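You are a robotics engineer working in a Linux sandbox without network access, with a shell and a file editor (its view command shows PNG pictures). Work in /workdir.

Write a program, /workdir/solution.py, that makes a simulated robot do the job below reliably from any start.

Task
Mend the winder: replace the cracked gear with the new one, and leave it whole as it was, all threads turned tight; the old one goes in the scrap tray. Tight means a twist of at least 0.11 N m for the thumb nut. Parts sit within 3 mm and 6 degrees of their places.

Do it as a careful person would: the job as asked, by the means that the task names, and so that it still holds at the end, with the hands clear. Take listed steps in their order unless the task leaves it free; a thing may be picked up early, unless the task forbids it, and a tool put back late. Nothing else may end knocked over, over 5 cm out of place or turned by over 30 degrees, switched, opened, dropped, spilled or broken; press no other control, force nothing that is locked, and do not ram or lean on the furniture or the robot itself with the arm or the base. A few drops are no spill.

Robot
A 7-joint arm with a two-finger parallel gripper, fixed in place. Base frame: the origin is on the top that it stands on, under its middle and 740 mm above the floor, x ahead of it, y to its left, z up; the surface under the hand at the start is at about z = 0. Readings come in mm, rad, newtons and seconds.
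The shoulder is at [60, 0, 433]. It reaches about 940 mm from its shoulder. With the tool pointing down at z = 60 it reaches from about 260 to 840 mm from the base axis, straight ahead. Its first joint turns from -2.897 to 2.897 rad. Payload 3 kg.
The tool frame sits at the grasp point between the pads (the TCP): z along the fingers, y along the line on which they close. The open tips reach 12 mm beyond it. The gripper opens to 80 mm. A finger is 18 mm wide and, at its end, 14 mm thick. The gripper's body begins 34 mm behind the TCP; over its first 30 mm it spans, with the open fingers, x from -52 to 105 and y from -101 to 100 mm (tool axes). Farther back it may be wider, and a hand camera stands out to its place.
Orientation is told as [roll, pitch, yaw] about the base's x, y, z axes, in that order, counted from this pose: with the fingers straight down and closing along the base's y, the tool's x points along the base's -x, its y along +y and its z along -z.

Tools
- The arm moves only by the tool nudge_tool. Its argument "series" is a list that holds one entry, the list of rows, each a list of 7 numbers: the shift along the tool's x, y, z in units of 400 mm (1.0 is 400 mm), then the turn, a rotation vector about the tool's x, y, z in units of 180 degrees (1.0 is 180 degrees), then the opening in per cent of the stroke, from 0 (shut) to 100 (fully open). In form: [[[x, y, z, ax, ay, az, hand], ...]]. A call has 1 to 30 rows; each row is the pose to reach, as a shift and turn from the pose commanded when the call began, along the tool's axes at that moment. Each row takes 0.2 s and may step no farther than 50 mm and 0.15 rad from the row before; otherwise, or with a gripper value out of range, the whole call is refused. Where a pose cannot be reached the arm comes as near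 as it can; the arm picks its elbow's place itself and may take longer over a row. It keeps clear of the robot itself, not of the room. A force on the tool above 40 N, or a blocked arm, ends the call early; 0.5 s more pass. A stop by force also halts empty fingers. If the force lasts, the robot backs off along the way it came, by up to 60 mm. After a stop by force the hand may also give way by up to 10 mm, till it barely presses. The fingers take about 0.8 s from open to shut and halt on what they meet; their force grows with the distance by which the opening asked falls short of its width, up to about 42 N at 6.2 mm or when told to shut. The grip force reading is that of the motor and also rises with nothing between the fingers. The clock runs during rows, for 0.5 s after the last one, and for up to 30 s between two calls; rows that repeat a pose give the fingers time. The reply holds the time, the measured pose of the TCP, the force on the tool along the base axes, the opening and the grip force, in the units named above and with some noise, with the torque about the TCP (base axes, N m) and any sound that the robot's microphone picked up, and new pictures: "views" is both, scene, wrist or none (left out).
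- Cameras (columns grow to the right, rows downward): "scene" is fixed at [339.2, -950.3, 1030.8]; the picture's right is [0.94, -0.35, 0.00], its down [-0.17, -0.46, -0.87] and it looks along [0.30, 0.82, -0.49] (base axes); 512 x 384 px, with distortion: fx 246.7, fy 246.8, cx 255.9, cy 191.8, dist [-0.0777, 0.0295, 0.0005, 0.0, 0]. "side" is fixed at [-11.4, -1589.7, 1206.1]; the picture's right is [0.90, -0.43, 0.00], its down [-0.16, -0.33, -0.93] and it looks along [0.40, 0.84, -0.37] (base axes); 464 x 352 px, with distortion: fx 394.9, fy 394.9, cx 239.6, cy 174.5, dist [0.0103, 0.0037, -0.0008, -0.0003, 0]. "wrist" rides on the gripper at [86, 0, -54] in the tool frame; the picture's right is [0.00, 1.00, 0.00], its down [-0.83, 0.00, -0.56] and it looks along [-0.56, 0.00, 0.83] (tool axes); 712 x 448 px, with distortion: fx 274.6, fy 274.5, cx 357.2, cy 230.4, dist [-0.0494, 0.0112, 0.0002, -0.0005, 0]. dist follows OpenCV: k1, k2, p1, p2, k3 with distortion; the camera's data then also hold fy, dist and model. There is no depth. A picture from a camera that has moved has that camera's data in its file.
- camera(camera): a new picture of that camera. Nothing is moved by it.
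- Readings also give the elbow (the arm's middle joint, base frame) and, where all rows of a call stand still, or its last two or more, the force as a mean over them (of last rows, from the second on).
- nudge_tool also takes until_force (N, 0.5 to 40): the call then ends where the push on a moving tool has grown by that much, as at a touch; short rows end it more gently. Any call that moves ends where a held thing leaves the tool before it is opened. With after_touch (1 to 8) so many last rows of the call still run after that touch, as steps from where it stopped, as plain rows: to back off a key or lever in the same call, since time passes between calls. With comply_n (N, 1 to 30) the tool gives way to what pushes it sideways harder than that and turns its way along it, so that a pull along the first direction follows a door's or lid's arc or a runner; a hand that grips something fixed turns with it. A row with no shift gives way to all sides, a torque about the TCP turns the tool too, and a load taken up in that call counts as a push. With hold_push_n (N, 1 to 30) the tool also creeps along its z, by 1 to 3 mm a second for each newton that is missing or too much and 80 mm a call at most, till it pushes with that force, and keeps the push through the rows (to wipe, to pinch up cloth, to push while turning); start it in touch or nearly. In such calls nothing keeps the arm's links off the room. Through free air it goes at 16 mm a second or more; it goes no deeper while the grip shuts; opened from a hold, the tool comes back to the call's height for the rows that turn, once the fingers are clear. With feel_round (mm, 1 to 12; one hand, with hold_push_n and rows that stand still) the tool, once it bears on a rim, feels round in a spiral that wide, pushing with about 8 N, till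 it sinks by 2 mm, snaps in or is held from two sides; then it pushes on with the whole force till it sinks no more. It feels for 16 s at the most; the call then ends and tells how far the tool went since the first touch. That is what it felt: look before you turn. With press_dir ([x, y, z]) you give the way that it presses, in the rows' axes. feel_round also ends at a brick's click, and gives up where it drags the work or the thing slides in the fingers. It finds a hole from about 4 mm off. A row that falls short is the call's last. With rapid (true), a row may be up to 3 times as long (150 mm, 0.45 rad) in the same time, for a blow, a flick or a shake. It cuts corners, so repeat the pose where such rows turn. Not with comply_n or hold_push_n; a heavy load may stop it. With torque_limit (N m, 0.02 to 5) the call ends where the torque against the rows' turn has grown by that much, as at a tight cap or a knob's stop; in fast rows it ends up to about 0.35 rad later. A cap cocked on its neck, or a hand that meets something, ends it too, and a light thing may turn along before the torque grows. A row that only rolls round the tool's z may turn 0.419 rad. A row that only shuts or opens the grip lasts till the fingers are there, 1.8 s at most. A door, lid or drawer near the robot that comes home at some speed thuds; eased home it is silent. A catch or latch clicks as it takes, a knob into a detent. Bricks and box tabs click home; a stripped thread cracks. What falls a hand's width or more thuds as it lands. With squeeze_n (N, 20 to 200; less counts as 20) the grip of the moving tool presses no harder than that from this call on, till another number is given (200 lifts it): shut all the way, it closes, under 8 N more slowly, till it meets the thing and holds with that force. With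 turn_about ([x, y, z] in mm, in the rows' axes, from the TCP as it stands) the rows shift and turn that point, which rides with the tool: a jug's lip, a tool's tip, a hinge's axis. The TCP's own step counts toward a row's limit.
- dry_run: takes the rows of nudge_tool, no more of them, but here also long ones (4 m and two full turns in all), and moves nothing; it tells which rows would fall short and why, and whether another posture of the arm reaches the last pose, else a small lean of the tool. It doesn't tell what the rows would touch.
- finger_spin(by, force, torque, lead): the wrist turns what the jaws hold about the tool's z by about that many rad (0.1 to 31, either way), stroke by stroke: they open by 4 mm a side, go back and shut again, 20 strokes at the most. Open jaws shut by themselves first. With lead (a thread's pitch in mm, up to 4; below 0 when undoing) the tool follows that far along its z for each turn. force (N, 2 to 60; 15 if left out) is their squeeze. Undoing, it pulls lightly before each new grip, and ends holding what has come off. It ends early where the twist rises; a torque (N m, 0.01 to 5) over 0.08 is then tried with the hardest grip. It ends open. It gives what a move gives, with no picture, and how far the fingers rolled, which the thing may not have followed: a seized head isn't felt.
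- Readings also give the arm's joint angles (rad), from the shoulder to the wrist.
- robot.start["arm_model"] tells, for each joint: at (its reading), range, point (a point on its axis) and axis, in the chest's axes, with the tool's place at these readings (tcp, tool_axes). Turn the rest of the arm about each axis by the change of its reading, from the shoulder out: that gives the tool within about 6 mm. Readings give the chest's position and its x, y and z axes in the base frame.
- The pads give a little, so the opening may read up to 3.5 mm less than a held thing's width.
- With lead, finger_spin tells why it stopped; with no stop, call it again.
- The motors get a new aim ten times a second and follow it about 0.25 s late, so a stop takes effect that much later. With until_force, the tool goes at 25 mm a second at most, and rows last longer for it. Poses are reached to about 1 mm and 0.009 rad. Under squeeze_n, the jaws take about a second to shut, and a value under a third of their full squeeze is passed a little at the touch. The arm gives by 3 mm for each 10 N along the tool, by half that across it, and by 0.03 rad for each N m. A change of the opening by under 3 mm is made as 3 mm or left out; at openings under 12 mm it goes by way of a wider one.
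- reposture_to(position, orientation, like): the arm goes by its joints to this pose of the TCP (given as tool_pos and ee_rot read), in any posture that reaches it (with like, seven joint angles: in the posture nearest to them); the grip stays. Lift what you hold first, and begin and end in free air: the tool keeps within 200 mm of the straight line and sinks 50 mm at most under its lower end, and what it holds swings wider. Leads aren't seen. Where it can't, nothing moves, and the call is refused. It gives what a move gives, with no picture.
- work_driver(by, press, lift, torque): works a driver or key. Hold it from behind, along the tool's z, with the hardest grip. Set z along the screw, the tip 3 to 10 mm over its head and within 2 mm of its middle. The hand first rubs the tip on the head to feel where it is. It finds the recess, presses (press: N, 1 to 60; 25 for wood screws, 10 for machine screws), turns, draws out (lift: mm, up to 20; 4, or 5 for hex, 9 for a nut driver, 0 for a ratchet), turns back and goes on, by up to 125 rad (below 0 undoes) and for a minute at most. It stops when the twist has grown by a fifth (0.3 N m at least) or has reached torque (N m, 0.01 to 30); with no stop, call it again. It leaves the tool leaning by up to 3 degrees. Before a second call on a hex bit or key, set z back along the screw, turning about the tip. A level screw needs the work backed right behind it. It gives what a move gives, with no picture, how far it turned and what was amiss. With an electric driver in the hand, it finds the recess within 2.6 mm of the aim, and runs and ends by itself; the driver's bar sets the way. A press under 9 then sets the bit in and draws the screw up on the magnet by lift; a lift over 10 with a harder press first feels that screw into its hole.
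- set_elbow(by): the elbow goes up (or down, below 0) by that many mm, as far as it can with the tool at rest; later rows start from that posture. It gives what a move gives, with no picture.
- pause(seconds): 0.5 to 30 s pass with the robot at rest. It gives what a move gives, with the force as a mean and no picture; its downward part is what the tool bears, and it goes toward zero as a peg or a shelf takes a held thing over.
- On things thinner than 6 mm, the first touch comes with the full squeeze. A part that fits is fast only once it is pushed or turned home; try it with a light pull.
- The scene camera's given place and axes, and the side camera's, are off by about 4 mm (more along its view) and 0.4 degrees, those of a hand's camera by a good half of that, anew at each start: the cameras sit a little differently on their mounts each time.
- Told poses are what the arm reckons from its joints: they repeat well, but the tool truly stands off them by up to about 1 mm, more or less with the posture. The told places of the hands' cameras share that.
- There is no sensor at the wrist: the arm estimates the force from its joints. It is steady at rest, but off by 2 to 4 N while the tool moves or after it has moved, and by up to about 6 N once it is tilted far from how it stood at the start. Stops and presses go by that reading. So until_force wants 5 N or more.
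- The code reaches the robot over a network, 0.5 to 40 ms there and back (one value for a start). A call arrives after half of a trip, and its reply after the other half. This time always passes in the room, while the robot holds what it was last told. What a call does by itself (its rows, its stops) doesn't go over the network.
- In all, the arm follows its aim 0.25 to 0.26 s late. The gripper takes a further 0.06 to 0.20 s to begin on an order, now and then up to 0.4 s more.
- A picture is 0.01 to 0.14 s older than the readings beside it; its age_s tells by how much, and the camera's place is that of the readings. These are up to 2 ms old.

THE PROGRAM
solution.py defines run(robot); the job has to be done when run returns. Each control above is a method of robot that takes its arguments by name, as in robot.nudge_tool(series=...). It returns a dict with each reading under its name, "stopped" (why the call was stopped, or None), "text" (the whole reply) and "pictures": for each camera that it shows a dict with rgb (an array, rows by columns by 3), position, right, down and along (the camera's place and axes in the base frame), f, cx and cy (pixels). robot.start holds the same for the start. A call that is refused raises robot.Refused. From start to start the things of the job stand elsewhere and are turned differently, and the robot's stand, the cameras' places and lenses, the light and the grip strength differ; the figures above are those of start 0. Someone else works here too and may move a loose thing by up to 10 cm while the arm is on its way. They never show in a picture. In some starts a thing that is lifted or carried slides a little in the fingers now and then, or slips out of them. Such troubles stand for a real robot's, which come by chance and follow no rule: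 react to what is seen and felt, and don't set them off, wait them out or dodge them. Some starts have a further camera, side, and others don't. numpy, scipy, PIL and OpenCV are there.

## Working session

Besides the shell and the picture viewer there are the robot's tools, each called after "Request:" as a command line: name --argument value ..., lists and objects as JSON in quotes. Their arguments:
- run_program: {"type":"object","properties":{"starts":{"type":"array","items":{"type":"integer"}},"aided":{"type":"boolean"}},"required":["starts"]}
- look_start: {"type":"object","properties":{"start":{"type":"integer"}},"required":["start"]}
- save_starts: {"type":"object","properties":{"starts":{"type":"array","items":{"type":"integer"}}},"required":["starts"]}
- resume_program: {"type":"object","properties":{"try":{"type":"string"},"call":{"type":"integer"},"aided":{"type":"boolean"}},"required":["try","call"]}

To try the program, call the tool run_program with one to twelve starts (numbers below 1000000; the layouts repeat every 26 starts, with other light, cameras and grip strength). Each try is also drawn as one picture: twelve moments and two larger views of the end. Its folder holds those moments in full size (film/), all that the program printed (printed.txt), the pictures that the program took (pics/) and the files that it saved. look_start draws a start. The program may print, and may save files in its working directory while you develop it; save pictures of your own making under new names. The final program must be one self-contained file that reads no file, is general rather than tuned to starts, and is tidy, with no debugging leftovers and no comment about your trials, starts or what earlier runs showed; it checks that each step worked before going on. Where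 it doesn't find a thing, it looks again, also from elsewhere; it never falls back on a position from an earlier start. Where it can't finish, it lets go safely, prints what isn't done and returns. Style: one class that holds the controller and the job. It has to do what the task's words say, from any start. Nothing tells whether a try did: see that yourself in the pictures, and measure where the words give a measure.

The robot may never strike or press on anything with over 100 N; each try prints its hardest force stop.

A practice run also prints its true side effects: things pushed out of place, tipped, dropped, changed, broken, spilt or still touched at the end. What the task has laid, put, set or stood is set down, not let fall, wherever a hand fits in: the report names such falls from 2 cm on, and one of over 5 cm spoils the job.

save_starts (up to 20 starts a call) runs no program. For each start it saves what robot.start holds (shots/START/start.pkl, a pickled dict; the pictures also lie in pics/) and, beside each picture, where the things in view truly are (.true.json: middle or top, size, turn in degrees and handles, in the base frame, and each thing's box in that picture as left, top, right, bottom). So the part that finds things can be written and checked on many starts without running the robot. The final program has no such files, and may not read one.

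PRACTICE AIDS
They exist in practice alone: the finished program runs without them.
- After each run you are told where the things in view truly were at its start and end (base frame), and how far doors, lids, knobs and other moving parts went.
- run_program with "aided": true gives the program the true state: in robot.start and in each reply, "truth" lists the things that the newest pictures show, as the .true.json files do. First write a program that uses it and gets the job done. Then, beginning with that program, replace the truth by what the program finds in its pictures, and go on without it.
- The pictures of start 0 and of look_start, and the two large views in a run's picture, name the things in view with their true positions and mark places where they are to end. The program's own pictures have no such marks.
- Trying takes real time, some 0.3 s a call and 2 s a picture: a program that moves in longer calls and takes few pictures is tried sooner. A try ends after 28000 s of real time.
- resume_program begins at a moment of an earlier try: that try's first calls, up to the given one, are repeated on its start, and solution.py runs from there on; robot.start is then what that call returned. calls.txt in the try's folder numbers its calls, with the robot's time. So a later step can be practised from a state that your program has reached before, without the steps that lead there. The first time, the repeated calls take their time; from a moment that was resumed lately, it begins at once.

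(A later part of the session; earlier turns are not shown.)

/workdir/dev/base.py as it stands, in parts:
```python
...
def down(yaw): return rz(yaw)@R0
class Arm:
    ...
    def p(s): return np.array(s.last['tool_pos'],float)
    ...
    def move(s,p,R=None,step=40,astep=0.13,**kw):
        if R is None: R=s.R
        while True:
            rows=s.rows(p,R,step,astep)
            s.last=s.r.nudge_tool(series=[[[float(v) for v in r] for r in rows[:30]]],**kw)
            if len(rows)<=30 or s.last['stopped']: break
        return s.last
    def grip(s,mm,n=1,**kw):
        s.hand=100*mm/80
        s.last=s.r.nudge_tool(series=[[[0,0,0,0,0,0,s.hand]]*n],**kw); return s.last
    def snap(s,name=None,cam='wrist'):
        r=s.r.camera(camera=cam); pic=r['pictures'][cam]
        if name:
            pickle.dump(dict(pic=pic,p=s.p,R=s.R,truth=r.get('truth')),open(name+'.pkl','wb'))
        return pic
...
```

View /workdir/dev/a.png

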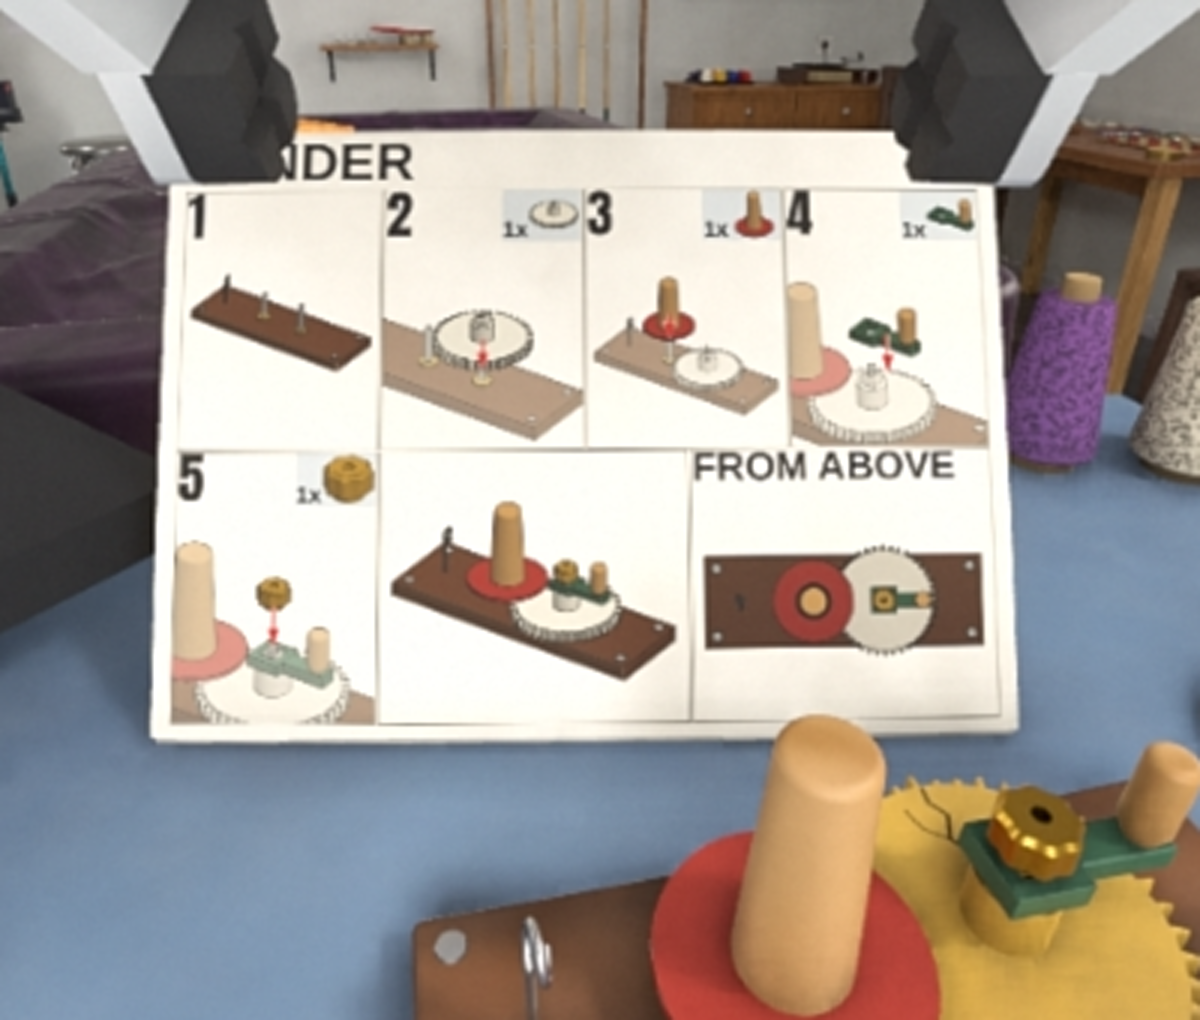

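View /workdir/dev/b.png

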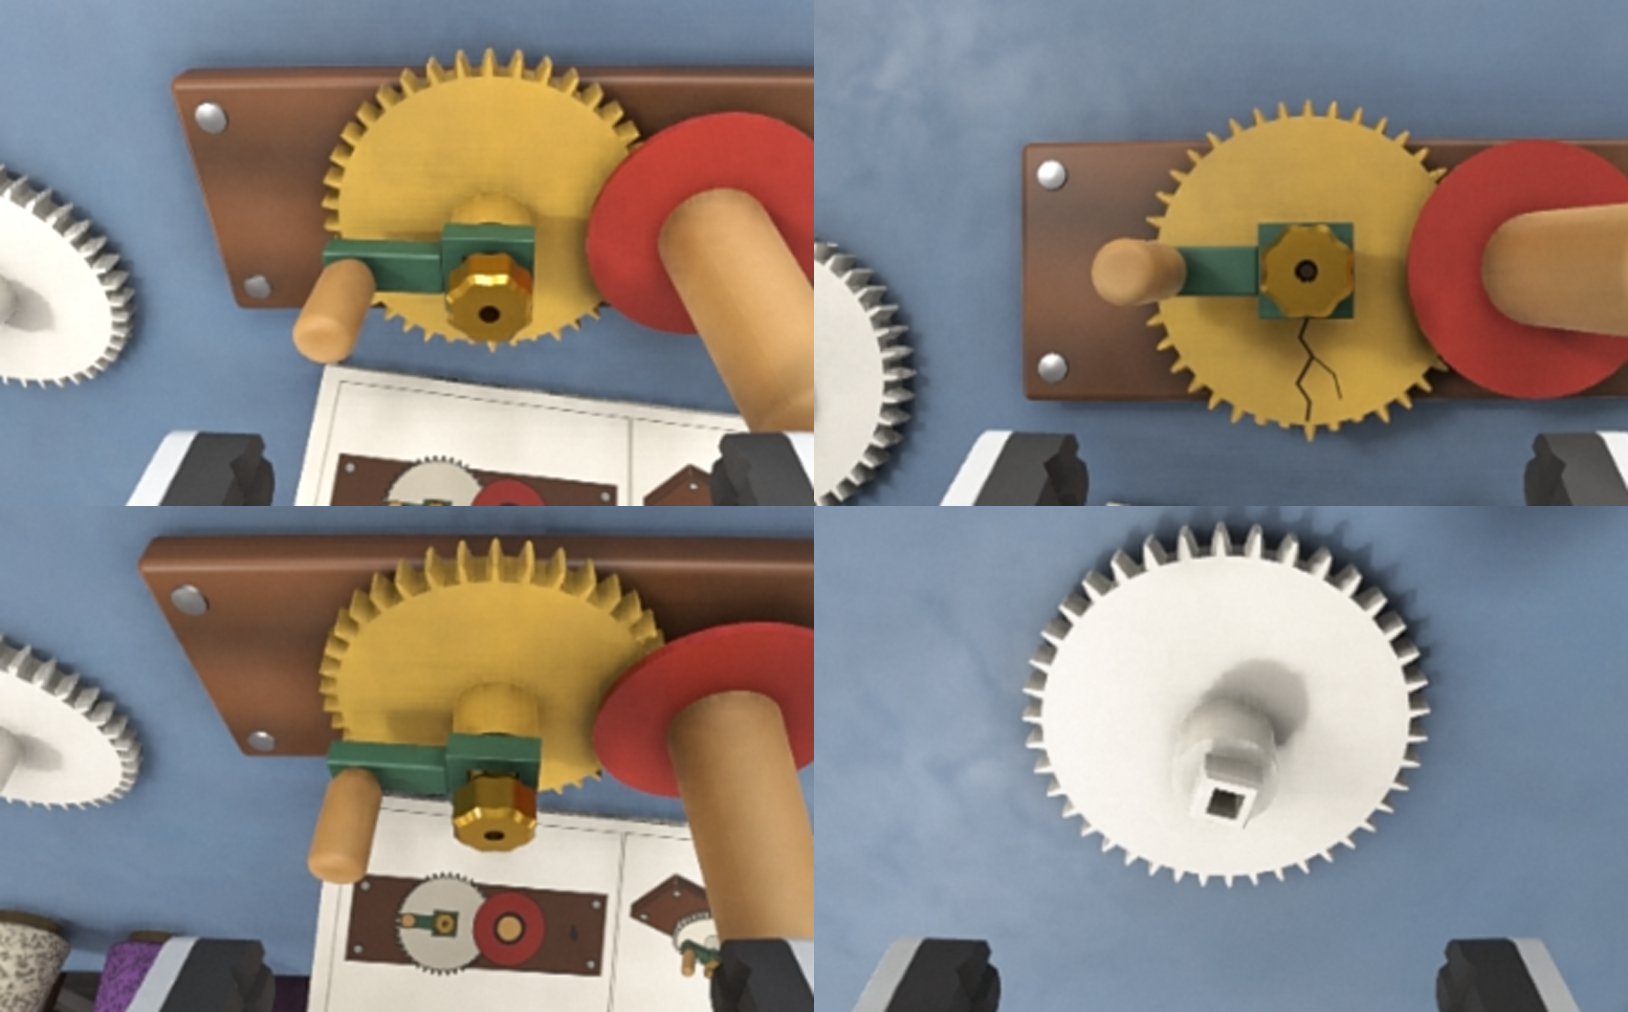

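View /workdir/runs/003_start0/film.png

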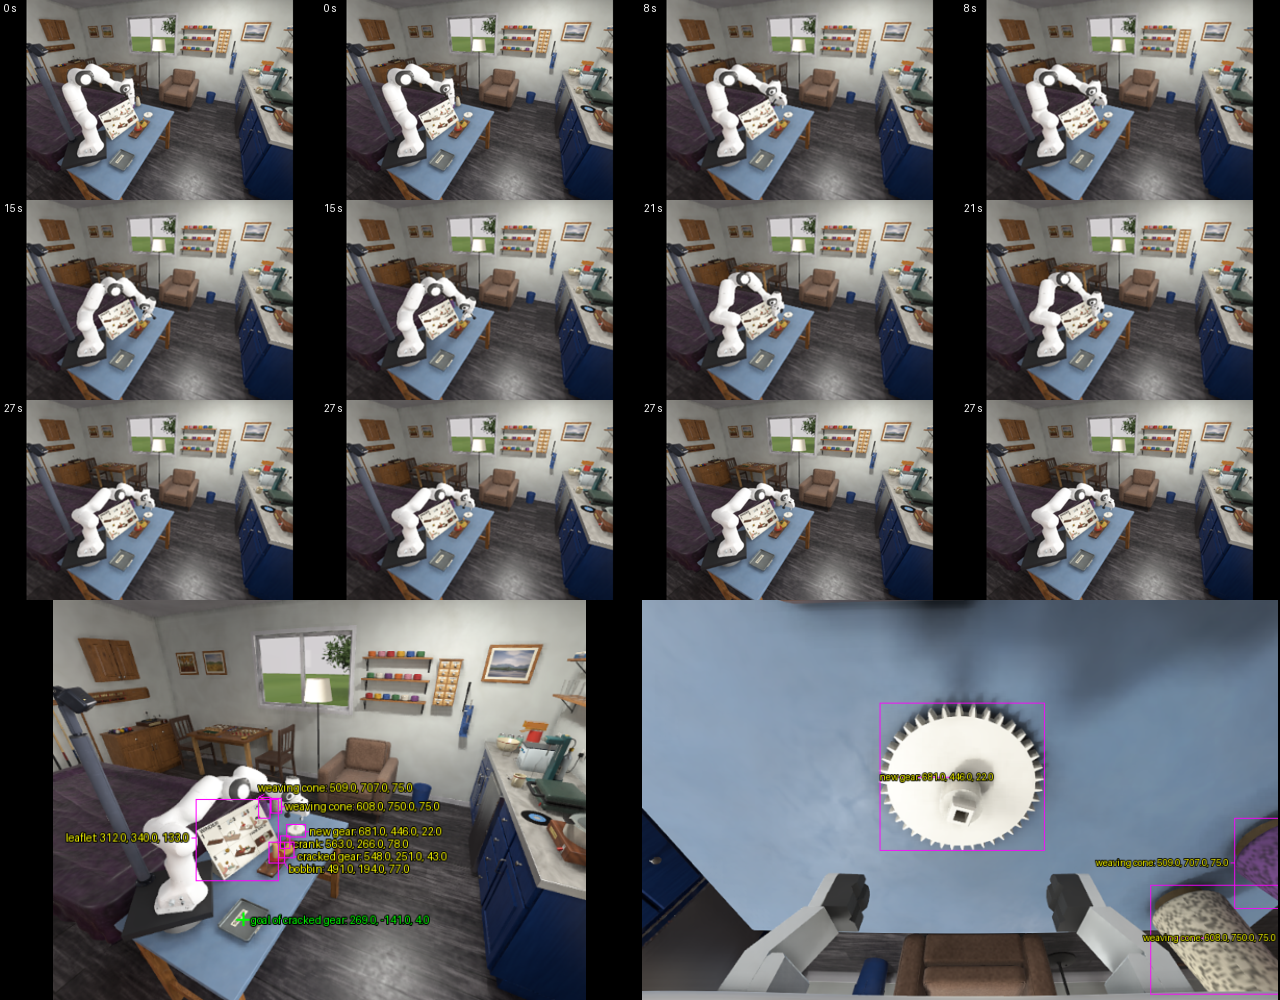

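```bash
cd /workdir && cat > dev/geo.py <<'E'
import numpy as np, cv2, json, pickle
def project(pic,P):
    P=np.asarray(P,float)-np.asarray(pic['position'])
    x=P@np.asarray(pic['right']); y=P@np.asarray(pic['down']); z=P@np.asarray(pic['along'])
    z=np.where(z<1,np.nan,z); x=x/z; y=y/z
    k1,k2,p1,p2,k3=pic['dist']; r2=x*x+y*y; g=1+r2*(k1+r2*(k2+r2*k3))
    xd=x*g+2*p1*x*y+p2*(r2+2*x*x); yd=y*g+p1*(r2+2*y*y)+2*p2*x*y
    return np.stack([pic['f']*xd+pic['cx'],pic['fy']*yd+pic['cy']],-1)
def ray(pic,uv):
    K=np.array([[pic['f'],0,pic['cx']],[0,pic['fy'],pic['cy']],[0,0,1]])
    n=cv2.undistortPointsIter(np.asarray(uv,float).reshape(-1,1,2),K,np.asarray(pic['dist'],float),None,None,(3,30,1e-9))[:,0]
    return n[:,:1]*np.asarray(pic['right'])+n[:,1:]*np.asarray(pic['down'])+np.asarray(pic['along'])
def hit(pic,uv,z):
    d=ray(pic,uv); c=np.asarray(pic['position']); return c+d*((z-c[2])/d[:,2:])
def ortho(pic,o,yaw,u0,u1,v0,v1,z,res):
    u,v=np.meshgrid(np.arange(u0,u1,res),np.arange(v1,v0,-res)); c,s=np.cos(yaw),np.sin(yaw)
    P=np.stack([o[0]+c*u-s*v,o[1]+s*u+c*v,0*u+z],-1); m=np.nan_to_num(project(pic,P),nan=-10).astype(np.float32)
    return cv2.remap(pic['rgb'],m[...,0],m[...,1],cv2.INTER_CUBIC)
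def truth(s):
    th={}
    for c in ['scene','side','wrist']:
        try:
            for t in json.load(open(f'/workdir/shots/{s}/pics/000_{c}.true.json'))['things']: th[t['name']]=t
        except FileNotFoundError: pass
    return th
def start(s): return pickle.load(open(f'/workdir/shots/{s}/start.pkl','rb'))
def load(f):
    d=json.load(open(f.replace('.png','.json'))); d['rgb']=cv2.imread(f)[...,::-1].copy(); return d
def save(f,rgb): cv2.imwrite(f,np.ascontiguousarray(rgb[...,::-1]))
E
cat > dev/lay.py <<'E'
from geo import *
ims=[]
for s in range(26):
    th=truth(s); g=np.array(th['cracked gear']['centre'][:2]); y=np.radians(th['cracked gear']['yaw']); M=np.array([[np.cos(y),np.sin(y)],[-np.sin(y),np.cos(y)]])
    f=lambda p:np.round(M@(np.array(p[:2])-g)).astype(int)
    t=th['scrap tray']; l=th.get('leaflet'); d=start(s)
    print(s,int(np.degrees(y)),'J1',f([60,0]),'new',f(th['new gear']['centre']),'reach',int(np.hypot(*(np.array(th['new gear']['centre'][:2])-[60,0]))),'tray',f(t.get('centre',t.get('top'))),int(np.hypot(*(np.array(t.get('centre',t.get('top'))[:2])-[60,0]))),'leaf',(f(l['centre']),(l['yaw']-np.degrees(y)+180)%360-180) if l else None,'scene',f(d['pictures']['scene']['position']),int(d['pictures']['scene']['position'][2]))
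    if s in (0,1,2,8,17,20):
        im=ortho(d['pictures']['scene'],g,y,-900,600,-350,550,0,2.5)
        for u in range(-900,600,100): cv2.line(im,(int((u+900)/2.5),0),(int((u+900)/2.5),400),(255,255,0) if u else (255,0,0),1)
        for v in range(-300,550,100): cv2.line(im,(0,int((550-v)/2.5)),(600,int((550-v)/2.5)),(255,255,0) if v else (255,0,0),1)
        ims.append(im)
save('/workdir/dev/a.png',np.vstack([np.hstack(ims[i:i+2]) for i in (0,2,4)]))
E
cd dev && python3 lay.py
```

```text
0 45 J1 [-523  168] new [232  44] reach 764 tray [-474  -80] 252 leaf (array([-104,  230]), np.float64(-11.0)) scene [-997 -702] 1030
1 0 J1 [-555  160] new [ 213 -112] reach 814 tray [-475  -80] 252 leaf (array([-206,  239]), np.float64(-1.0)) scene [ -614 -1425] 1043
2 0 J1 [-555  260] new [250  52] reach 831 tray [-475  -80] 349 leaf None scene [ -695 -1791] 1253
3 45 J1 [-472  117] new [218 -77] reach 717 tray [-474  -80] 197 leaf (array([-27, 236]), np.float64(-4.0)) scene [ -760 -1128] 1199
4 45 J1 [-573  117] new [258 108] reach 830 tray [-475  -81] 220 leaf None scene [  0 463] 758
5 0 J1 [-555  160] new [ 241 -115] reach 842 tray [-475  -80] 252 leaf (array([-195,  204]), np.float64(0.0)) scene [-906 -899] 1111
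6 0 J1 [-505  210] new [244 -76] reach 801 tray [-475  -80] 291 leaf None scene [-1230 -1165] 892
7 0 J1 [-555  260] new [ 213 -113] reach 853 tray [-475  -80] 349 leaf (array([-191,  222]), np.float64(-5.0)) scene [-795 -917] 1378
8 -135 J1 [243 -97] new [288 104] reach 205 tray [-475  -79] 717 leaf None scene [-2092 -1371] 1128
9 45 J1 [-422  168] new [339 -40] reach 788 tray [-474  -80] 252 leaf None scene [ -293 -1700] 1075
10 0 J1 [-455  260] new [261 -84] reach 794 tray [-475  -80] 340 leaf None scene [ -400 -1610] 1156
11 -135 J1 [243 -97] new [212 122] reach 220 tray [-475  -79] 717 leaf (array([-233,  275]), np.float64(12.0)) scene [ -585 -1349] 1249
12 0 J1 [-555  160] new [ 221 -116] reach 823 tray [-475  -80] 252 leaf (array([-247,  246]), np.float64(2.0)) scene [-1001  -748] 951
13 45 J1 [-473  168] new [ 233 -135] reach 767 tray [-476  -80] 247 leaf None scene [-1204 -1731] 1478
14 0 J1 [-455  260] new [311   1] reach 808 tray [-475  -80] 340 leaf (array([-113,  206]), np.float64(-1.0)) scene [ -776 -1069] 1251
15 0 J1 [-555  160] new [216 -80] reach 807 tray [-475  -80] 252 leaf (array([-206,  244]), np.float64(7.0)) scene [ -482 -2024] 1127
16 0 J1 [-505  260] new [262 -34] reach 821 tray [-475  -80] 341 leaf (array([-55, 263]), np.float64(1.0)) scene [ -867 -1032] 1036
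17 90 J1 [-565  150] new [219 -98] reach 822 tray [-475  -80] 246 leaf (array([-139,  259]), np.float64(16.0)) scene [ -755 -1208] 964
18 0 J1 [-555  160] new [237 -72] reach 825 tray [-475  -80] 252 leaf None scene [-997 -609] 1122
19 0 J1 [-505  260] new [237  59] reach 768 tray [-475  -80] 341 leaf (array([-83, 246]), np.float64(2.0)) scene [ -808 -1188] 927
20 90 J1 [-465  150] new [287 -11] reach 769 tray [-475  -80] 230 leaf (array([-10, 240]), np.float64(-15.0)) scene [ -811 -1016] 1233
21 0 J1 [-505  160] new [282 -22] reach 807 tray [-475  -80] 241 leaf (array([-130,  239]), np.float64(9.0)) scene [-1378  -765] 882
22 0 J1 [-455  260] new [223  61] reach 706 tray [-475  -80] 340 leaf None scene [-977 -785] 1006
23 0 J1 [-555  260] new [ 196 -120] reach 841 tray [-475  -80] 349 leaf None scene [ -526 -1438] 1241
24 45 J1 [-523  168] new [ 215 -107] reach 787 tray [-474  -80] 252 leaf (array([-95, 257]), np.float64(3.0)) scene [ -487 -1456] 1290
25 90 J1 [-515  150] new [ 223 -123] reach 786 tray [-475  -80] 233 leaf (array([-85, 281]), np.float64(3.0)) scene [ -851 -1035] 1090
```

View /workdir/dev/a.png

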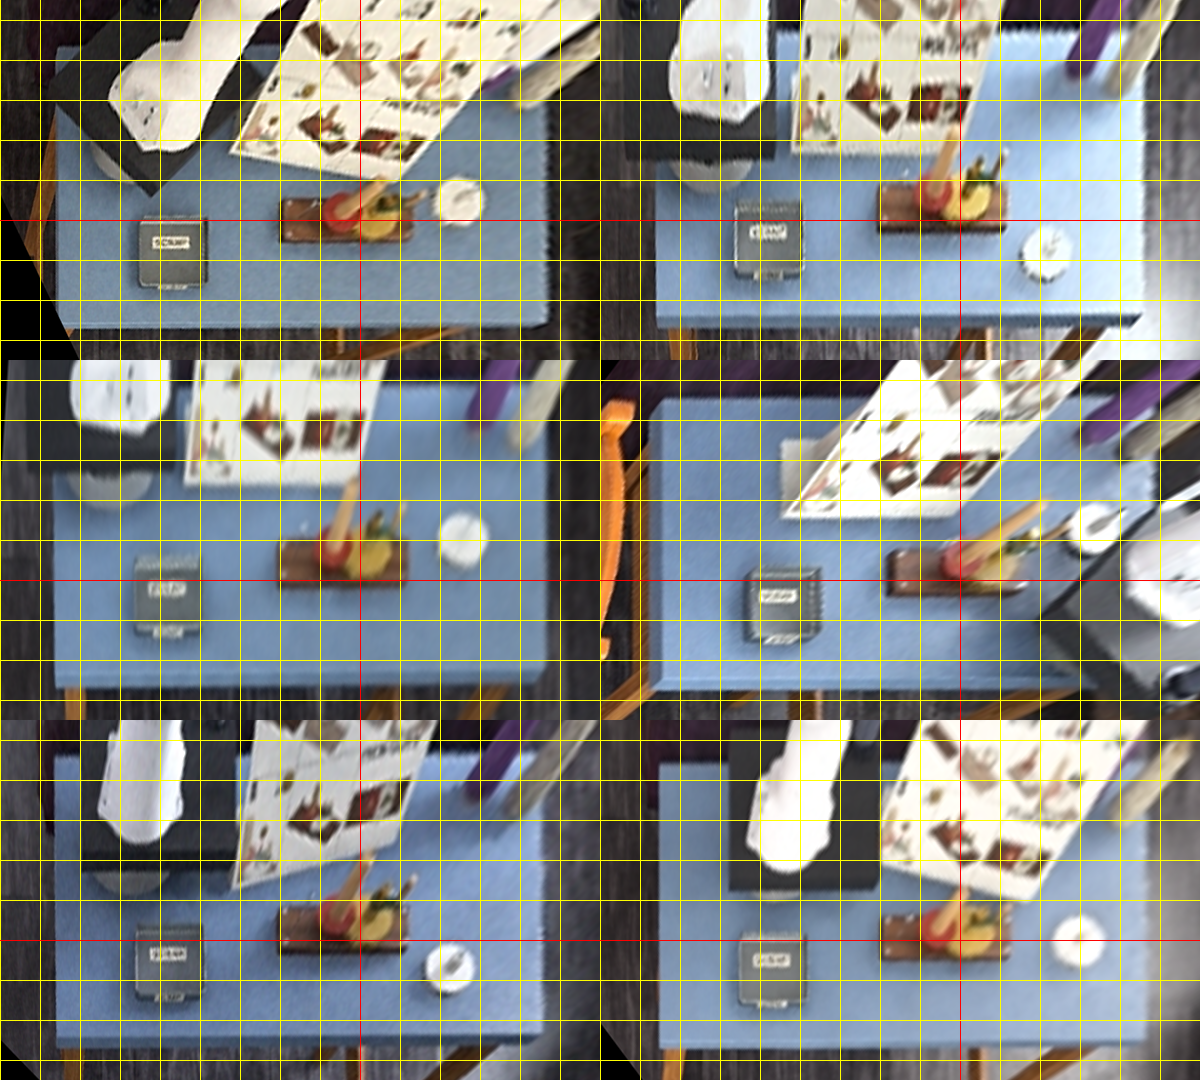

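```bash
cd /workdir/dev && cat > t.py <<'E'
from geo import *
ims=[]
for s,c in [(8,'scene'),(8,'side'),(11,'scene'),(11,'side'),(4,'scene'),(20,'scene')]:
    p=start(s)['pictures'][c]
    pts=project(p,[[60,0,0],[60,0,600],truth(s)['cracked gear']['centre'],truth(s)['new gear']['centre']])
    cx,cy=(pts.min(0)+pts.max(0))/2; h=max((pts.max(0)-pts.min(0)))*0.75
    M=np.array([[250/h,0,250-cx*250/h],[0,250/h,220-cy*250/h]])
    ims.append(cv2.warpAffine(p['rgb'],M,(500,500),flags=cv2.INTER_CUBIC))
    print(s,c,p['position'],p['f'],p['rgb'].shape)
save('a.png',np.vstack([np.hstack(ims[:3]),np.hstack(ims[3:])]))
E
python3 t.py
```

```text
8 scene [ 809.8 2551.9 1128.5] 473.9 (384, 512, 3)
8 side [ 330.7 1418.6  908.4] 277.0 (352, 464, 3)
11 scene [-239.8 1470.6 1249.3] 266.5 (384, 512, 3)
11 side [1330.4 -103.  1552.8] 216.5 (352, 464, 3)
4 scene [220.1 649.2 758.5] 234.1 (384, 512, 3)
20 scene [1226.2 -345.8 1233. ] 246.7 (384, 512, 3)
```

View /workdir/dev/a.png

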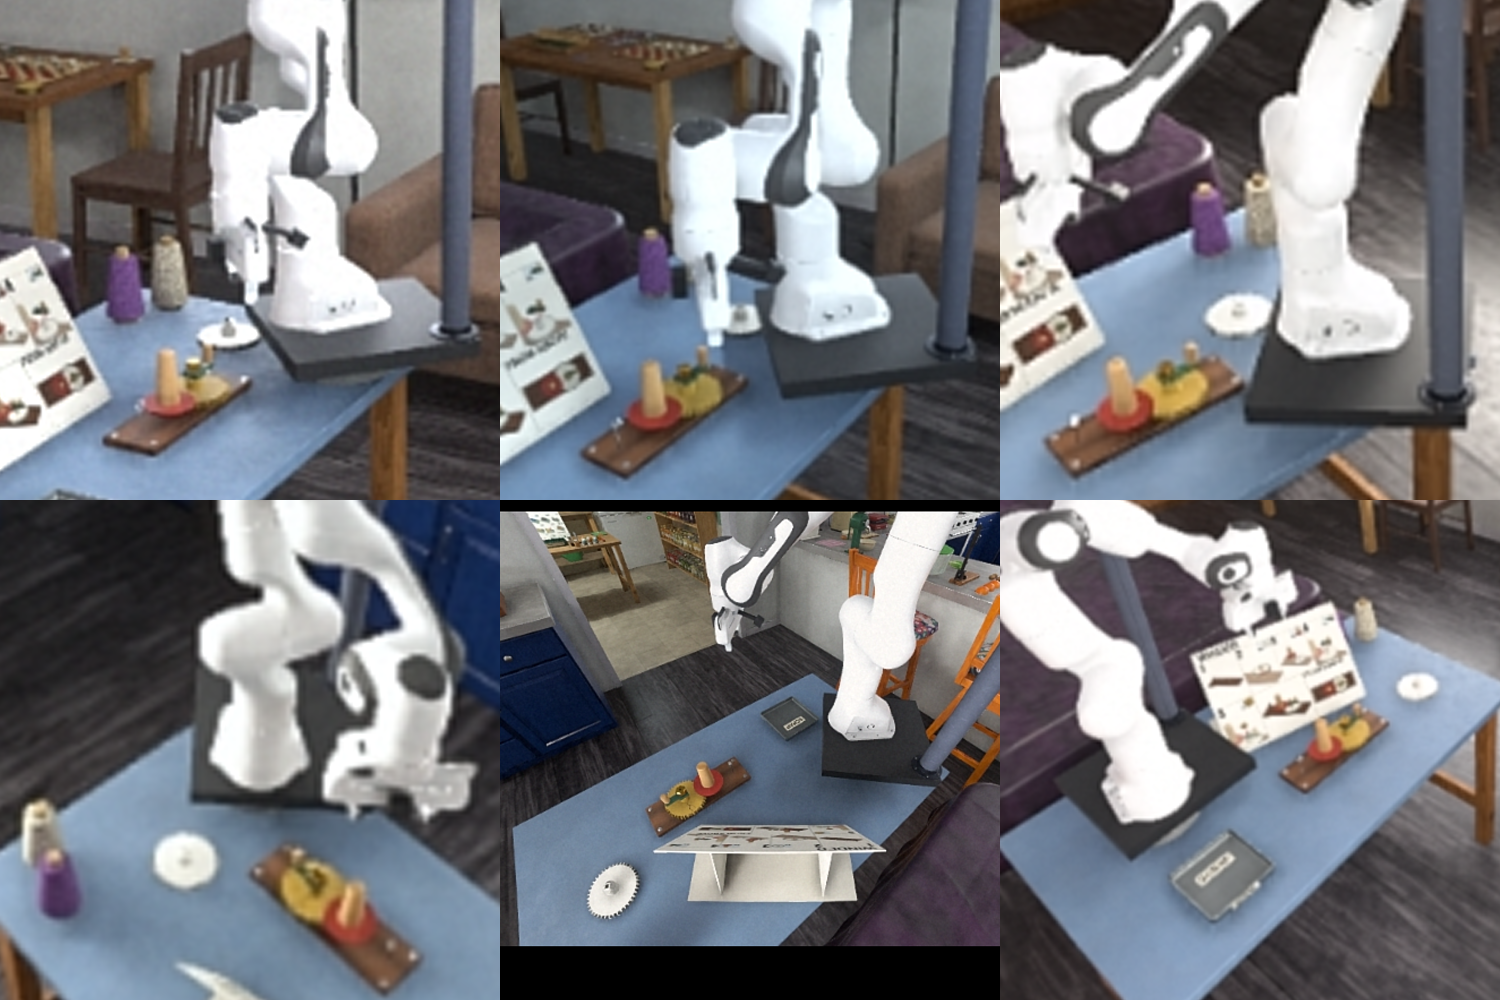

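```bash
cd /workdir && cat dev/base.py > solution.py; cat >> solution.py <<'E'
def run(robot):
    a=Arm(robot); d=np.radians
    G=np.array([548,251,0.]); Y=d(45)
    a.move([460,200,400],down(Y)); a.grip(38)
    a.move(G+[0,0,200],down(Y-d(120)))
    for ang in range(-120,181,15):
        a.move(G+[0,0,135],down(Y+d(ang)))
        l=a.move(G+[0,0,76],step=10,until_force=6)
        print(ang,l['tool_pos'],l['ee_rot'],l['force'],l['ft_torque'],l['stopped'],l['joint angles'][6])
        if ang in (-45,0,45,150): a.snap()
        a.move(G+[0,0,135])
    print(l['text'])
E
```

```text
(no output)
```

Request:
run_program --starts '[0]'

```text
start 0: the program ran to its end; ended at 109 s after 70 calls; force stops 1, the hardest at 40 N; side effects: none; picture: runs/004_start0/film.png
truly, at the start (base frame, mm): new gear middle [681.0, 446.0, 22.0], turned -62.0 degrees; bobbin middle [491.0, 194.0, 77.0], turned 45.0 degrees; crank middle [563.0, 266.0, 78.0], turned 45.0 degrees; thumb nut middle [548.0, 251.0, 76.0], turned 45.0 degrees; cracked gear middle [548.0, 251.0, 43.0], turned 45.0 degrees; scrap tray top [269.0, -141.0, 4.0], turned 45.0 degrees; leaflet middle [312.0, 340.0, 133.0], turned 34.0 degrees
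truly, at the end (base frame, mm): new gear middle [681.0, 446.0, 22.0], turned -62.0 degrees; bobbin middle [491.0, 194.0, 77.0], turned 45.0 degrees; crank middle [564.0, 266.0, 78.0], turned 45.0 degrees; thumb nut middle [548.0, 251.0, 76.0], turned 45.0 degrees; cracked gear middle [548.0, 251.0, 43.0], turned 45.0 degrees; scrap tray top [269.0, -141.0, 4.0], turned 45.0 degrees; leaflet middle [312.0, 340.0, 133.0], turned 34.0 degrees
uch as was asked; the commanded pose now lies on the row's line, as far along as the tool got -0.452
45 [548.5, 250.9, 77.8] [0.0, -0.002, 1.567] [2.1, -1.7, 3.1] [0.22, 0.08, 0.15] None -0.675
60 [548.5, 251.0, 78.1] [0.0, -0.002, 1.838] [1.9, -1.0, 1.4] [0.14, 0.22, 0.18] stopped in row 6: the force on the tool changed by as much as was asked; the commanded pose now lies on the row's line, as far along as the tool got -0.904
75 [547.9, 251.0, 98.7] [0.005, 0.0, 2.089] [0.2, -1.5, 3.7] [0.05, 0.24, 0.04] stopped in row 5: the force on the tool passed its limit at 40 N (the readings are from after the stop); the commanded pose is now the measured one -1.143
90 [547.8, 251.2, 99.5] [0.003, 0.002, 2.36] [2.0, -0.4, -1.7] [0.01, 0.18, 0.13] stopped in row 5: the force on the tool changed by as much as was asked; the commanded pose now lies on the row's line, as far along as the tool got -1.375
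105 [548.8, 251.9, 98.8] [0.007, -0.005, 2.614] [0.1, -1.2, 1.1] [0.1, 0.06, 0.1] stopped in row 6: the force on the tool changed by as much as was asked; the commanded pose now lies on the row's line, as far along as the tool got -1.609
120 [548.4, 250.8, 77.7] [-0.005, 0.004, 2.881] [1.0, -0.9, 2.0] [0.06, 0.09, 0.14] stopped in row 6: the force on the tool changed by as much as was asked; the commanded pose now lies on the row's line, as far along as the tool got -1.813
135 [548.3, 251.2, 78.0] [0.0, -0.005, -3.14] [1.6, -1.7, 0.2] [0.2, 0.17, 0.28] stopped in row 6: the force on the tool changed by as much as was asked; the commanded pose now lies on the row's line, as far along as the tool got -2.059
150 [548.1, 251.4, 77.9] [0.003, 0.0, -2.88] [2.7, -2.1, 1.4] [0.36, 0.27, 0.05] stopped in row 6: the force on the tool changed by as much as was asked; the commanded pose now lies on the row's line, as far along as the tool got -2.285
165 [548.0, 250.9, 76.2] [-0.005, 0.002, -2.618] [-0.1, -2.9, -2.5] [0.33, 0.05, 0.07] None -2.534
180 [548.3, 251.1, 75.7] [0.0, -0.002, -2.356] [2.1, 0.6, -1.0] [0.05, 0.22, 0.0] None -2.772
time: 107.9
tool_pos: [548.3, 251.1, 75.7]
ee_rot: [0.0, -0.002, -2.356]
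force: [2.1, 0.6, -1.0]
ft_torque: [0.05, 0.22, 0.0]
finger_gap: 37.7
grip_force: 0.0
joint angles: [-0.253, 0.885, 0.651, 2.054, -1.038, 0.578, -2.772]
elbow: [349.0, -23.1, 582.9]
joints allow a turn about the tool's z of: [6.283, -0.873]
chest position: [-0.1, -0.1, 433.1]
chest axes: [[1.0, 0.0, 0.0], [0.0, 1.0, 0.0], [0.0, 0.0, 1.0]]
stops so far: 1, the hardest at 40 N
```

```bash
cd /workdir && cat $(ls -d runs/* | tail -1)/printed.txt
```

```text
-120 [548.6, 250.8, 77.6] [0.0, 0.003, -1.302] [1.9, -0.6, 0.8] [0.12, 0.16, 0.07] stopped in row 6: the force on the tool changed by as much as was asked; the commanded pose now lies on the row's line, as far along as the tool got 1.695
-105 [549.1, 251.5, 99.0] [-0.003, 0.002, -1.051] [1.0, 0.8, 1.3] [-0.11, 0.17, 0.06] stopped in row 5: the force on the tool changed by as much as was asked; the commanded pose now lies on the row's line, as far along as the tool got 1.492
-90 [548.7, 251.5, 98.8] [-0.007, -0.002, -0.789] [4.1, 0.4, -0.5] [0.04, 0.33, 0.08] stopped in row 5: the force on the tool changed by as much as was asked; the commanded pose now lies on the row's line, as far along as the tool got 1.281
-75 [548.3, 250.5, 99.0] [0.0, -0.002, -0.517] [1.1, -1.5, 0.6] [0.11, 0.04, 0.1] stopped in row 5: the force on the tool changed by as much as was asked; the commanded pose now lies on the row's line, as far along as the tool got 1.051
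-60 [548.6, 250.9, 77.3] [0.003, 0.004, -0.264] [0.3, -2.1, 1.3] [0.22, 0.06, 0.05] stopped in row 6: the force on the tool changed by as much as was asked; the commanded pose now lies on the row's line, as far along as the tool got 0.838
-45 [548.5, 250.4, 77.8] [0.004, 0.003, -0.002] [0.0, -0.8, 0.4] [0.07, -0.03, 0.1] stopped in row 6: the force on the tool changed by as much as was asked; the commanded pose now lies on the row's line, as far along as the tool got 0.623
-30 [547.7, 250.6, 77.9] [-0.002, -0.005, 0.262] [2.7, -0.9, 0.7] [0.1, 0.24, 0.08] stopped in row 6: the force on the tool changed by as much as was asked; the commanded pose now lies on the row's line, as far along as the tool got 0.419
-15 [547.6, 251.1, 77.1] [-0.002, 0.007, 0.526] [-0.1, -0.8, 2.3] [0.07, 0.22, 0.07] None 0.195
0 [548.0, 251.0, 81.2] [-0.002, 0.009, 0.782] [-0.2, 0.5, 0.0] [-0.1, 0.1, 0.11] stopped in row 6: the force on the tool changed by as much as was asked; the commanded pose now lies on the row's line, as far along as the tool got -0.017
15 [548.3, 250.7, 76.4] [0.0, 0.0, 1.052] [2.1, -2.8, -0.9] [0.34, 0.23, 0.14] None -0.241
30 [548.0, 250.9, 77.8] [-0.002, -0.002, 1.307] [1.5, -0.6, 1.6] [0.2, 0.15, 0.1] stopped in row 6: the force on the tool changed by as much as was asked; the commanded pose now lies on the row's line, as far along as the tool got -0.452
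45 [548.5, 250.9, 77.8] [0.0, -0.002, 1.567] [2.1, -1.7, 3.1] [0.22, 0.08, 0.15] None -0.675
60 [548.5, 251.0, 78.1] [0.0, -0.002, 1.838] [1.9, -1.0, 1.4] [0.14, 0.22, 0.18] stopped in row 6: the force on the tool changed by as much as was asked; the commanded pose now lies on the row's line, as far along as the tool got -0.904
75 [547.9, 251.0, 98.7] [0.005, 0.0, 2.089] [0.2, -1.5, 3.7] [0.05, 0.24, 0.04] stopped in row 5: the force on the tool passed its limit at 40 N (the readings are from after the stop); the commanded pose is now the measured one -1.143
90 [547.8, 251.2, 99.5] [0.003, 0.002, 2.36] [2.0, -0.4, -1.7] [0.01, 0.18, 0.13] stopped in row 5: the force on the tool changed by as much as was asked; the commanded pose now lies on the row's line, as far along as the tool got -1.375
105 [548.8, 251.9, 98.8] [0.007, -0.005, 2.614] [0.1, -1.2, 1.1] [0.1, 0.06, 0.1] stopped in row 6: the force on the tool changed by as much as was asked; the commanded pose now lies on the row's line, as far along as the tool got -1.609
120 [548.4, 250.8, 77.7] [-0.005, 0.004, 2.881] [1.0, -0.9, 2.0] [0.06, 0.09, 0.14] stopped in row 6: the force on the tool changed by as much as was asked; the commanded pose now lies on the row's line, as far along as the tool got -1.813
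135 [548.3, 251.2, 78.0] [0.0, -0.005, -3.14] [1.6, -1.7, 0.2] [0.2, 0.17, 0.28] stopped in row 6: the force on the tool changed by as much as was asked; the commanded pose now lies on the row's line, as far along as the tool got -2.059
150 [548.1, 251.4, 77.9] [0.003, 0.0, -2.88] [2.7, -2.1, 1.4] [0.36, 0.27, 0.05] stopped in row 6: the force on the tool changed by as much as was asked; the commanded pose now lies on the row's line, as far along as the tool got -2.285
165 [548.0, 250.9, 76.2] [-0.005, 0.002, -2.618] [-0.1, -2.9, -2.5] [0.33, 0.05, 0.07] None -2.534
180 [548.3, 251.1, 75.7] [0.0, -0.002, -2.356] [2.1, 0.6, -1.0] [0.05, 0.22, 0.0] None -2.772
time: 107.9
tool_pos: [548.3, 251.1, 75.7]
ee_rot: [0.0, -0.002, -2.356]
force: [2.1, 0.6, -1.0]
ft_torque: [0.05, 0.22, 0.0]
finger_gap: 37.7
grip_force: 0.0
joint angles: [-0.253, 0.885, 0.651, 2.054, -1.038, 0.578, -2.772]
elbow: [349.0, -23.1, 582.9]
joints allow a turn about the tool's z of: [6.283, -0.873]
chest position: [-0.1, -0.1, 433.1]
chest axes: [[1.0, 0.0, 0.0], [0.0, 1.0, 0.0], [0.0, 0.0, 1.0]]
stops so far: 1, the hardest at 40 N
```

```bash
cd /workdir && cat >> dev/base.py <<'E'
def T(a,name):
    r=a.r.camera(camera='wrist')
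    for t in r['truth']:
        if t['name']==name: return t.get('centre'),t['yaw'],t.get('tilt')
def brief(l):
    return ' | '.join(x for x in l['text'].split('\n') if not x.startswith(('chest','elbow','joint','stops so')))
E
cat dev/base.py > solution.py; cat >> solution.py <<'E'
def run(robot):
    a=Arm(robot); d=np.radians
    G=np.array([548,251,0.]); Y=d(45)
    a.move([460,200,400],down(Y)); a.grip(38)
    a.move(G+[0,0,135],down(Y-d(45)))
    l=a.move(G+[0,0,84],step=10); print(brief(l))
    for k in range(14):
        l=a.last=robot.finger_spin(by=-1.5,lead=-1.5,force=20); print(brief(l)); print(T(a,'thumb nut'))
        if l['grip_force']>5: break
        a.hand=100*38/80
        a.move([548,251,a.p[2]],down(Y-d(45)))
E
```

```text
(no output)
```

Request:
run_program --starts '[0]' --aided true

```text
start 0: the program ran to its end; ended at 162 s after 46 calls; force stops 0; side effects: none; picture: runs/005_start0/film.png
truly, at the start (base frame, mm): new gear middle [681.0, 446.0, 22.0], turned -62.0 degrees; bobbin middle [491.0, 194.0, 77.0], turned 45.0 degrees; crank middle [563.0, 266.0, 78.0], turned 45.0 degrees; thumb nut middle [548.0, 251.0, 76.0], turned 45.0 degrees; cracked gear middle [548.0, 251.0, 43.0], turned 45.0 degrees; scrap tray top [269.0, -141.0, 4.0], turned 45.0 degrees; leaflet middle [312.0, 340.0, 133.0], turned 34.0 degrees
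truly, at the end (base frame, mm): new gear middle [681.0, 446.0, 22.0], turned -62.0 degrees; bobbin middle [491.0, 194.0, 77.0], turned 45.0 degrees; crank middle [564.0, 266.0, 78.0], turned 45.0 degrees; thumb nut middle [548.0, 251.0, 79.0], turned -162.0 degrees; cracked gear middle [548.0, 251.0, 43.0], turned 45.0 degrees; scrap tray top [269.0, -141.0, 4.0], turned 45.0 degrees; leaflet middle [312.0, 340.0, 133.0], turned 34.0 degrees
 109.0, 0)
time: 75.0 | tool_pos: [548.3, 251.6, 85.5] | ee_rot: [-0.002, 0.002, 1.499] | force: [0.4, -2.3, -0.4] | mean force: [0.6, -2.38, -0.44] | ft_torque: [0.28, 0.09, 0.0] | finger_gap: 40.8 | grip_force: 0.1 | fingers rolled: -1.501 | strokes: 2
([548.0, 251.0, 77.0], -162.0, 0)
time: 85.4 | tool_pos: [548.3, 251.3, 86.0] | ee_rot: [0.002, -0.003, 1.496] | force: [1.0, -1.0, -1.5] | mean force: [1.21, -0.96, -1.38] | ft_torque: [0.15, 0.05, 0.07] | finger_gap: 40.8 | grip_force: 0.0 | fingers rolled: -1.501 | strokes: 2
([548.0, 251.0, 77.0], -72.0, 0)
time: 95.8 | tool_pos: [548.4, 251.5, 86.5] | ee_rot: [-0.004, 0.0, 1.504] | force: [-0.1, -0.4, 0.9] | mean force: [-0.07, -0.27, 1.0] | ft_torque: [0.04, -0.04, 0.04] | finger_gap: 40.8 | grip_force: 0.1 | fingers rolled: -1.501 | strokes: 2
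([548.0, 251.0, 78.0], 19.0, 0)
time: 106.5 | tool_pos: [548.4, 251.3, 87.2] | ee_rot: [0.0, 0.001, 1.492] | force: [1.6, -0.4, -0.7] | mean force: [1.74, -0.52, -0.63] | ft_torque: [0.05, 0.22, 0.0] | finger_gap: 40.8 | grip_force: 0.1 | fingers rolled: -1.501 | strokes: 2
([548.0, 251.0, 78.0], 108.0, 0)
time: 117.2 | tool_pos: [548.4, 251.5, 87.5] | ee_rot: [0.0, 0.0, 1.506] | force: [-0.7, -0.4, -0.3] | mean force: [-0.63, -0.4, -0.37] | ft_torque: [0.04, -0.05, 0.06] | finger_gap: 40.8 | grip_force: 0.0 | fingers rolled: -1.501 | strokes: 2
([548.0, 251.0, 78.0], -161.0, 0)
time: 127.6 | tool_pos: [548.4, 251.5, 88.1] | ee_rot: [0.0, 0.0, 1.495] | force: [1.2, 0.8, -1.1] | mean force: [1.38, 0.63, -0.89] | ft_torque: [-0.08, 0.04, 0.08] | finger_gap: 40.5 | grip_force: 0.0 | fingers rolled: -1.501 | strokes: 2
([548.0, 251.0, 78.0], -72.0, 0)
time: 138.3 | tool_pos: [548.4, 251.2, 88.6] | ee_rot: [-0.002, -0.002, 1.499] | force: [1.0, -1.6, -1.7] | mean force: [1.13, -1.54, -1.75] | ft_torque: [0.27, 0.14, 0.14] | finger_gap: 40.5 | grip_force: 0.1 | fingers rolled: -1.501 | strokes: 2
([548.0, 251.0, 79.0], 19.0, 0)
time: 148.7 | tool_pos: [548.2, 251.6, 88.7] | ee_rot: [0.0, 0.0, 1.5] | force: [1.7, 0.3, 0.0] | mean force: [1.84, 0.41, -0.1] | ft_torque: [0.03, 0.22, -0.01] | finger_gap: 40.8 | grip_force: 0.0 | fingers rolled: -1.501 | strokes: 2
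([548.0, 251.0, 79.0], 106.0, 0)
time: 159.4 | tool_pos: [548.3, 252.2, 88.8] | ee_rot: [0.002, 0.002, 1.499] | force: [0.7, -1.7, 0.8] | mean force: [0.78, -1.74, 0.99] | ft_torque: [0.08, 0.04, 0.01] | finger_gap: 40.5 | grip_force: 0.1 | fingers rolled: -1.501 | strokes: 2
([548.0, 251.0, 79.0], -162.0, 0)
```

```bash
cd /workdir && cat $(ls -d runs/* | tail -1)/printed.txt | head -14
```

```text
time: 6.9 | tool_pos: [547.9, 250.7, 83.3] | ee_rot: [0.0, -0.005, -0.005] | force: [1.2, -0.5, 0.7] | ft_torque: [0.1, 0.12, 0.09] | finger_gap: 37.7 | grip_force: 0.0
time: 22.4 | tool_pos: [548.4, 251.6, 83.5] | ee_rot: [0.0, -0.005, 1.48] | force: [1.0, -0.2, 0.4] | mean force: [1.02, -0.3, 0.63] | ft_torque: [0.0, 0.14, 0.12] | finger_gap: 43.2 | grip_force: 0.2 | fingers rolled: -1.501 | strokes: 3
([548.0, 251.0, 76.0], 130.0, 0)
time: 32.8 | tool_pos: [548.3, 251.6, 83.8] | ee_rot: [0.0, 0.003, 1.496] | force: [0.6, 0.1, 0.8] | mean force: [0.75, 0.1, 0.81] | ft_torque: [0.07, 0.13, 0.09] | finger_gap: 42.5 | grip_force: 0.1 | fingers rolled: -1.501 | strokes: 2
([548.0, 251.0, 76.0], -144.0, 0)
time: 43.5 | tool_pos: [548.4, 252.0, 84.0] | ee_rot: [0.002, 0.0, 1.501] | force: [0.5, -1.3, 1.8] | mean force: [0.6, -1.26, 1.9] | ft_torque: [0.19, -0.02, 0.06] | finger_gap: 42.2 | grip_force: 0.1 | fingers rolled: -1.501 | strokes: 2
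([548.0, 251.0, 76.0], -59.0, 0)
time: 54.2 | tool_pos: [548.3, 251.7, 85.0] | ee_rot: [0.002, 0.002, 1.494] | force: [0.0, -0.2, -1.1] | mean force: [0.03, -0.36, -0.82] | ft_torque: [0.09, 0.01, 0.07] | finger_gap: 41.5 | grip_force: 0.1 | fingers rolled: -1.501 | strokes: 2
([548.0, 251.0, 77.0], 25.0, 0)
time: 64.6 | tool_pos: [548.4, 252.2, 85.4] | ee_rot: [0.0, -0.002, 1.505] | force: [0.2, -1.3, -2.7] | mean force: [0.3, -1.37, -2.64] | ft_torque: [0.19, -0.03, 0.06] | finger_gap: 40.8 | grip_force: 0.1 | fingers rolled: -1.501 | strokes: 2
([548.0, 251.0, 77.0], 109.0, 0)
time: 75.0 | tool_pos: [548.3, 251.6, 85.5] | ee_rot: [-0.002, 0.002, 1.499] | force: [0.4, -2.3, -0.4] | mean force: [0.6, -2.38, -0.44] | ft_torque: [0.28, 0.09, 0.0] | finger_gap: 40.8 | grip_force: 0.1 | fingers rolled: -1.501 | strokes: 2
([548.0, 251.0, 77.0], -162.0, 0)
time: 85.4 | tool_pos: [548.3, 251.3, 86.0] | ee_rot: [0.002, -0.003, 1.496] | force: [1.0, -1.0, -1.5] | mean force: [1.21, -0.96, -1.38] | ft_torque: [0.15, 0.05, 0.07] | finger_gap: 40.8 | grip_force: 0.0 | fingers rolled: -1.501 | strokes: 2
```

```bash
cd /workdir && cat dev/base.py > solution.py; cat >> solution.py <<'E'
def run(robot):
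    a=Arm(robot); d=np.radians
    G=np.array([548,251,0.]); Y=d(45)
    a.hand=100*40/80
    for k in range(8):
        a.move([548,251,min(a.p[2],89+k)],down(Y-d(45)))
        l=a.last=robot.finger_spin(by=-6.2,lead=-1.0,force=20); print(brief(l)); print(T(a,'thumb nut'))
        if l['grip_force']>5: break
E
```

```text
(no output)
```

Request:
resume_program --try "runs/005_start0" --call 45 --aided true

```text
start 0: the program ran to its end; ended at 284 s after 9 calls; force stops 1, the hardest at 40 N; side effects: yw nut is still touched; yw bobbin is still touched; picture: runs/006_start0/film.png
truly, at the start (base frame, mm): new gear middle [681.0, 446.0, 22.0], turned -62.0 degrees; bobbin middle [491.0, 194.0, 77.0], turned 45.0 degrees; crank middle [563.0, 266.0, 78.0], turned 45.0 degrees; thumb nut middle [548.0, 251.0, 76.0], turned 45.0 degrees; cracked gear middle [548.0, 251.0, 43.0], turned 45.0 degrees; scrap tray top [269.0, -141.0, 4.0], turned 45.0 degrees; leaflet middle [312.0, 340.0, 133.0], turned 34.0 degrees
truly, at the end (base frame, mm): new gear middle [681.0, 446.0, 22.0], turned -62.0 degrees; bobbin middle [491.0, 193.0, 77.0], turned -6.0 degrees; crank middle [559.0, 273.0, 77.0], turned 62.0 degrees; thumb nut middle [548.0, 251.0, 81.0], turned 167.0 degrees; cracked gear middle [548.0, 251.0, 43.0], turned 62.0 degrees; scrap tray top [269.0, -141.0, 4.0], turned 45.0 degrees; leaflet middle [312.0, 340.0, 133.0], turned 34.0 degrees
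time: 215.5 | tool_pos: [548.5, 252.5, 90.3] | ee_rot: [0.002, 0.005, 0.99] | force: [1.3, -1.2, -0.4] | mean force: [1.3, -1.34, -0.3] | ft_torque: [0.06, 0.26, -0.01] | finger_gap: 40.5 | grip_force: 0.0 | fingers rolled: -6.196 | strokes: 7
([548.0, 251.0, 80.0], -176.0, 0)
time: 273.9 | tool_pos: [549.0, 251.6, 98.3] | ee_rot: [0.007, 0.002, 2.049] | force: [0.3, -0.7, 0.5] | ft_torque: [0.02, 0.05, -0.08] | finger_gap: 79.6 | grip_force: 0.0 | stopped: the force on the tool changed by as much as was asked; the commanded pose is now the measured one | fingers rolled: -3.927 | strokes: 5
([548.0, 251.0, 81.0], 51.0, 0)
time: 284.3 | tool_pos: [548.5, 252.1, 92.1] | ee_rot: [-0.004, -0.002, 1.974] | force: [-0.8, -0.8, -0.4] | ft_torque: [0.19, -0.03, 0.05] | finger_gap: 27.2 | grip_force: 19.9 | stopped: the force on the tool passed its limit at 40 N (the readings are from after the stop); the commanded pose is now the measured one | fingers rolled: -1.972 | strokes: 2
([548.0, 251.0, 81.0], 167.0, 0)
```

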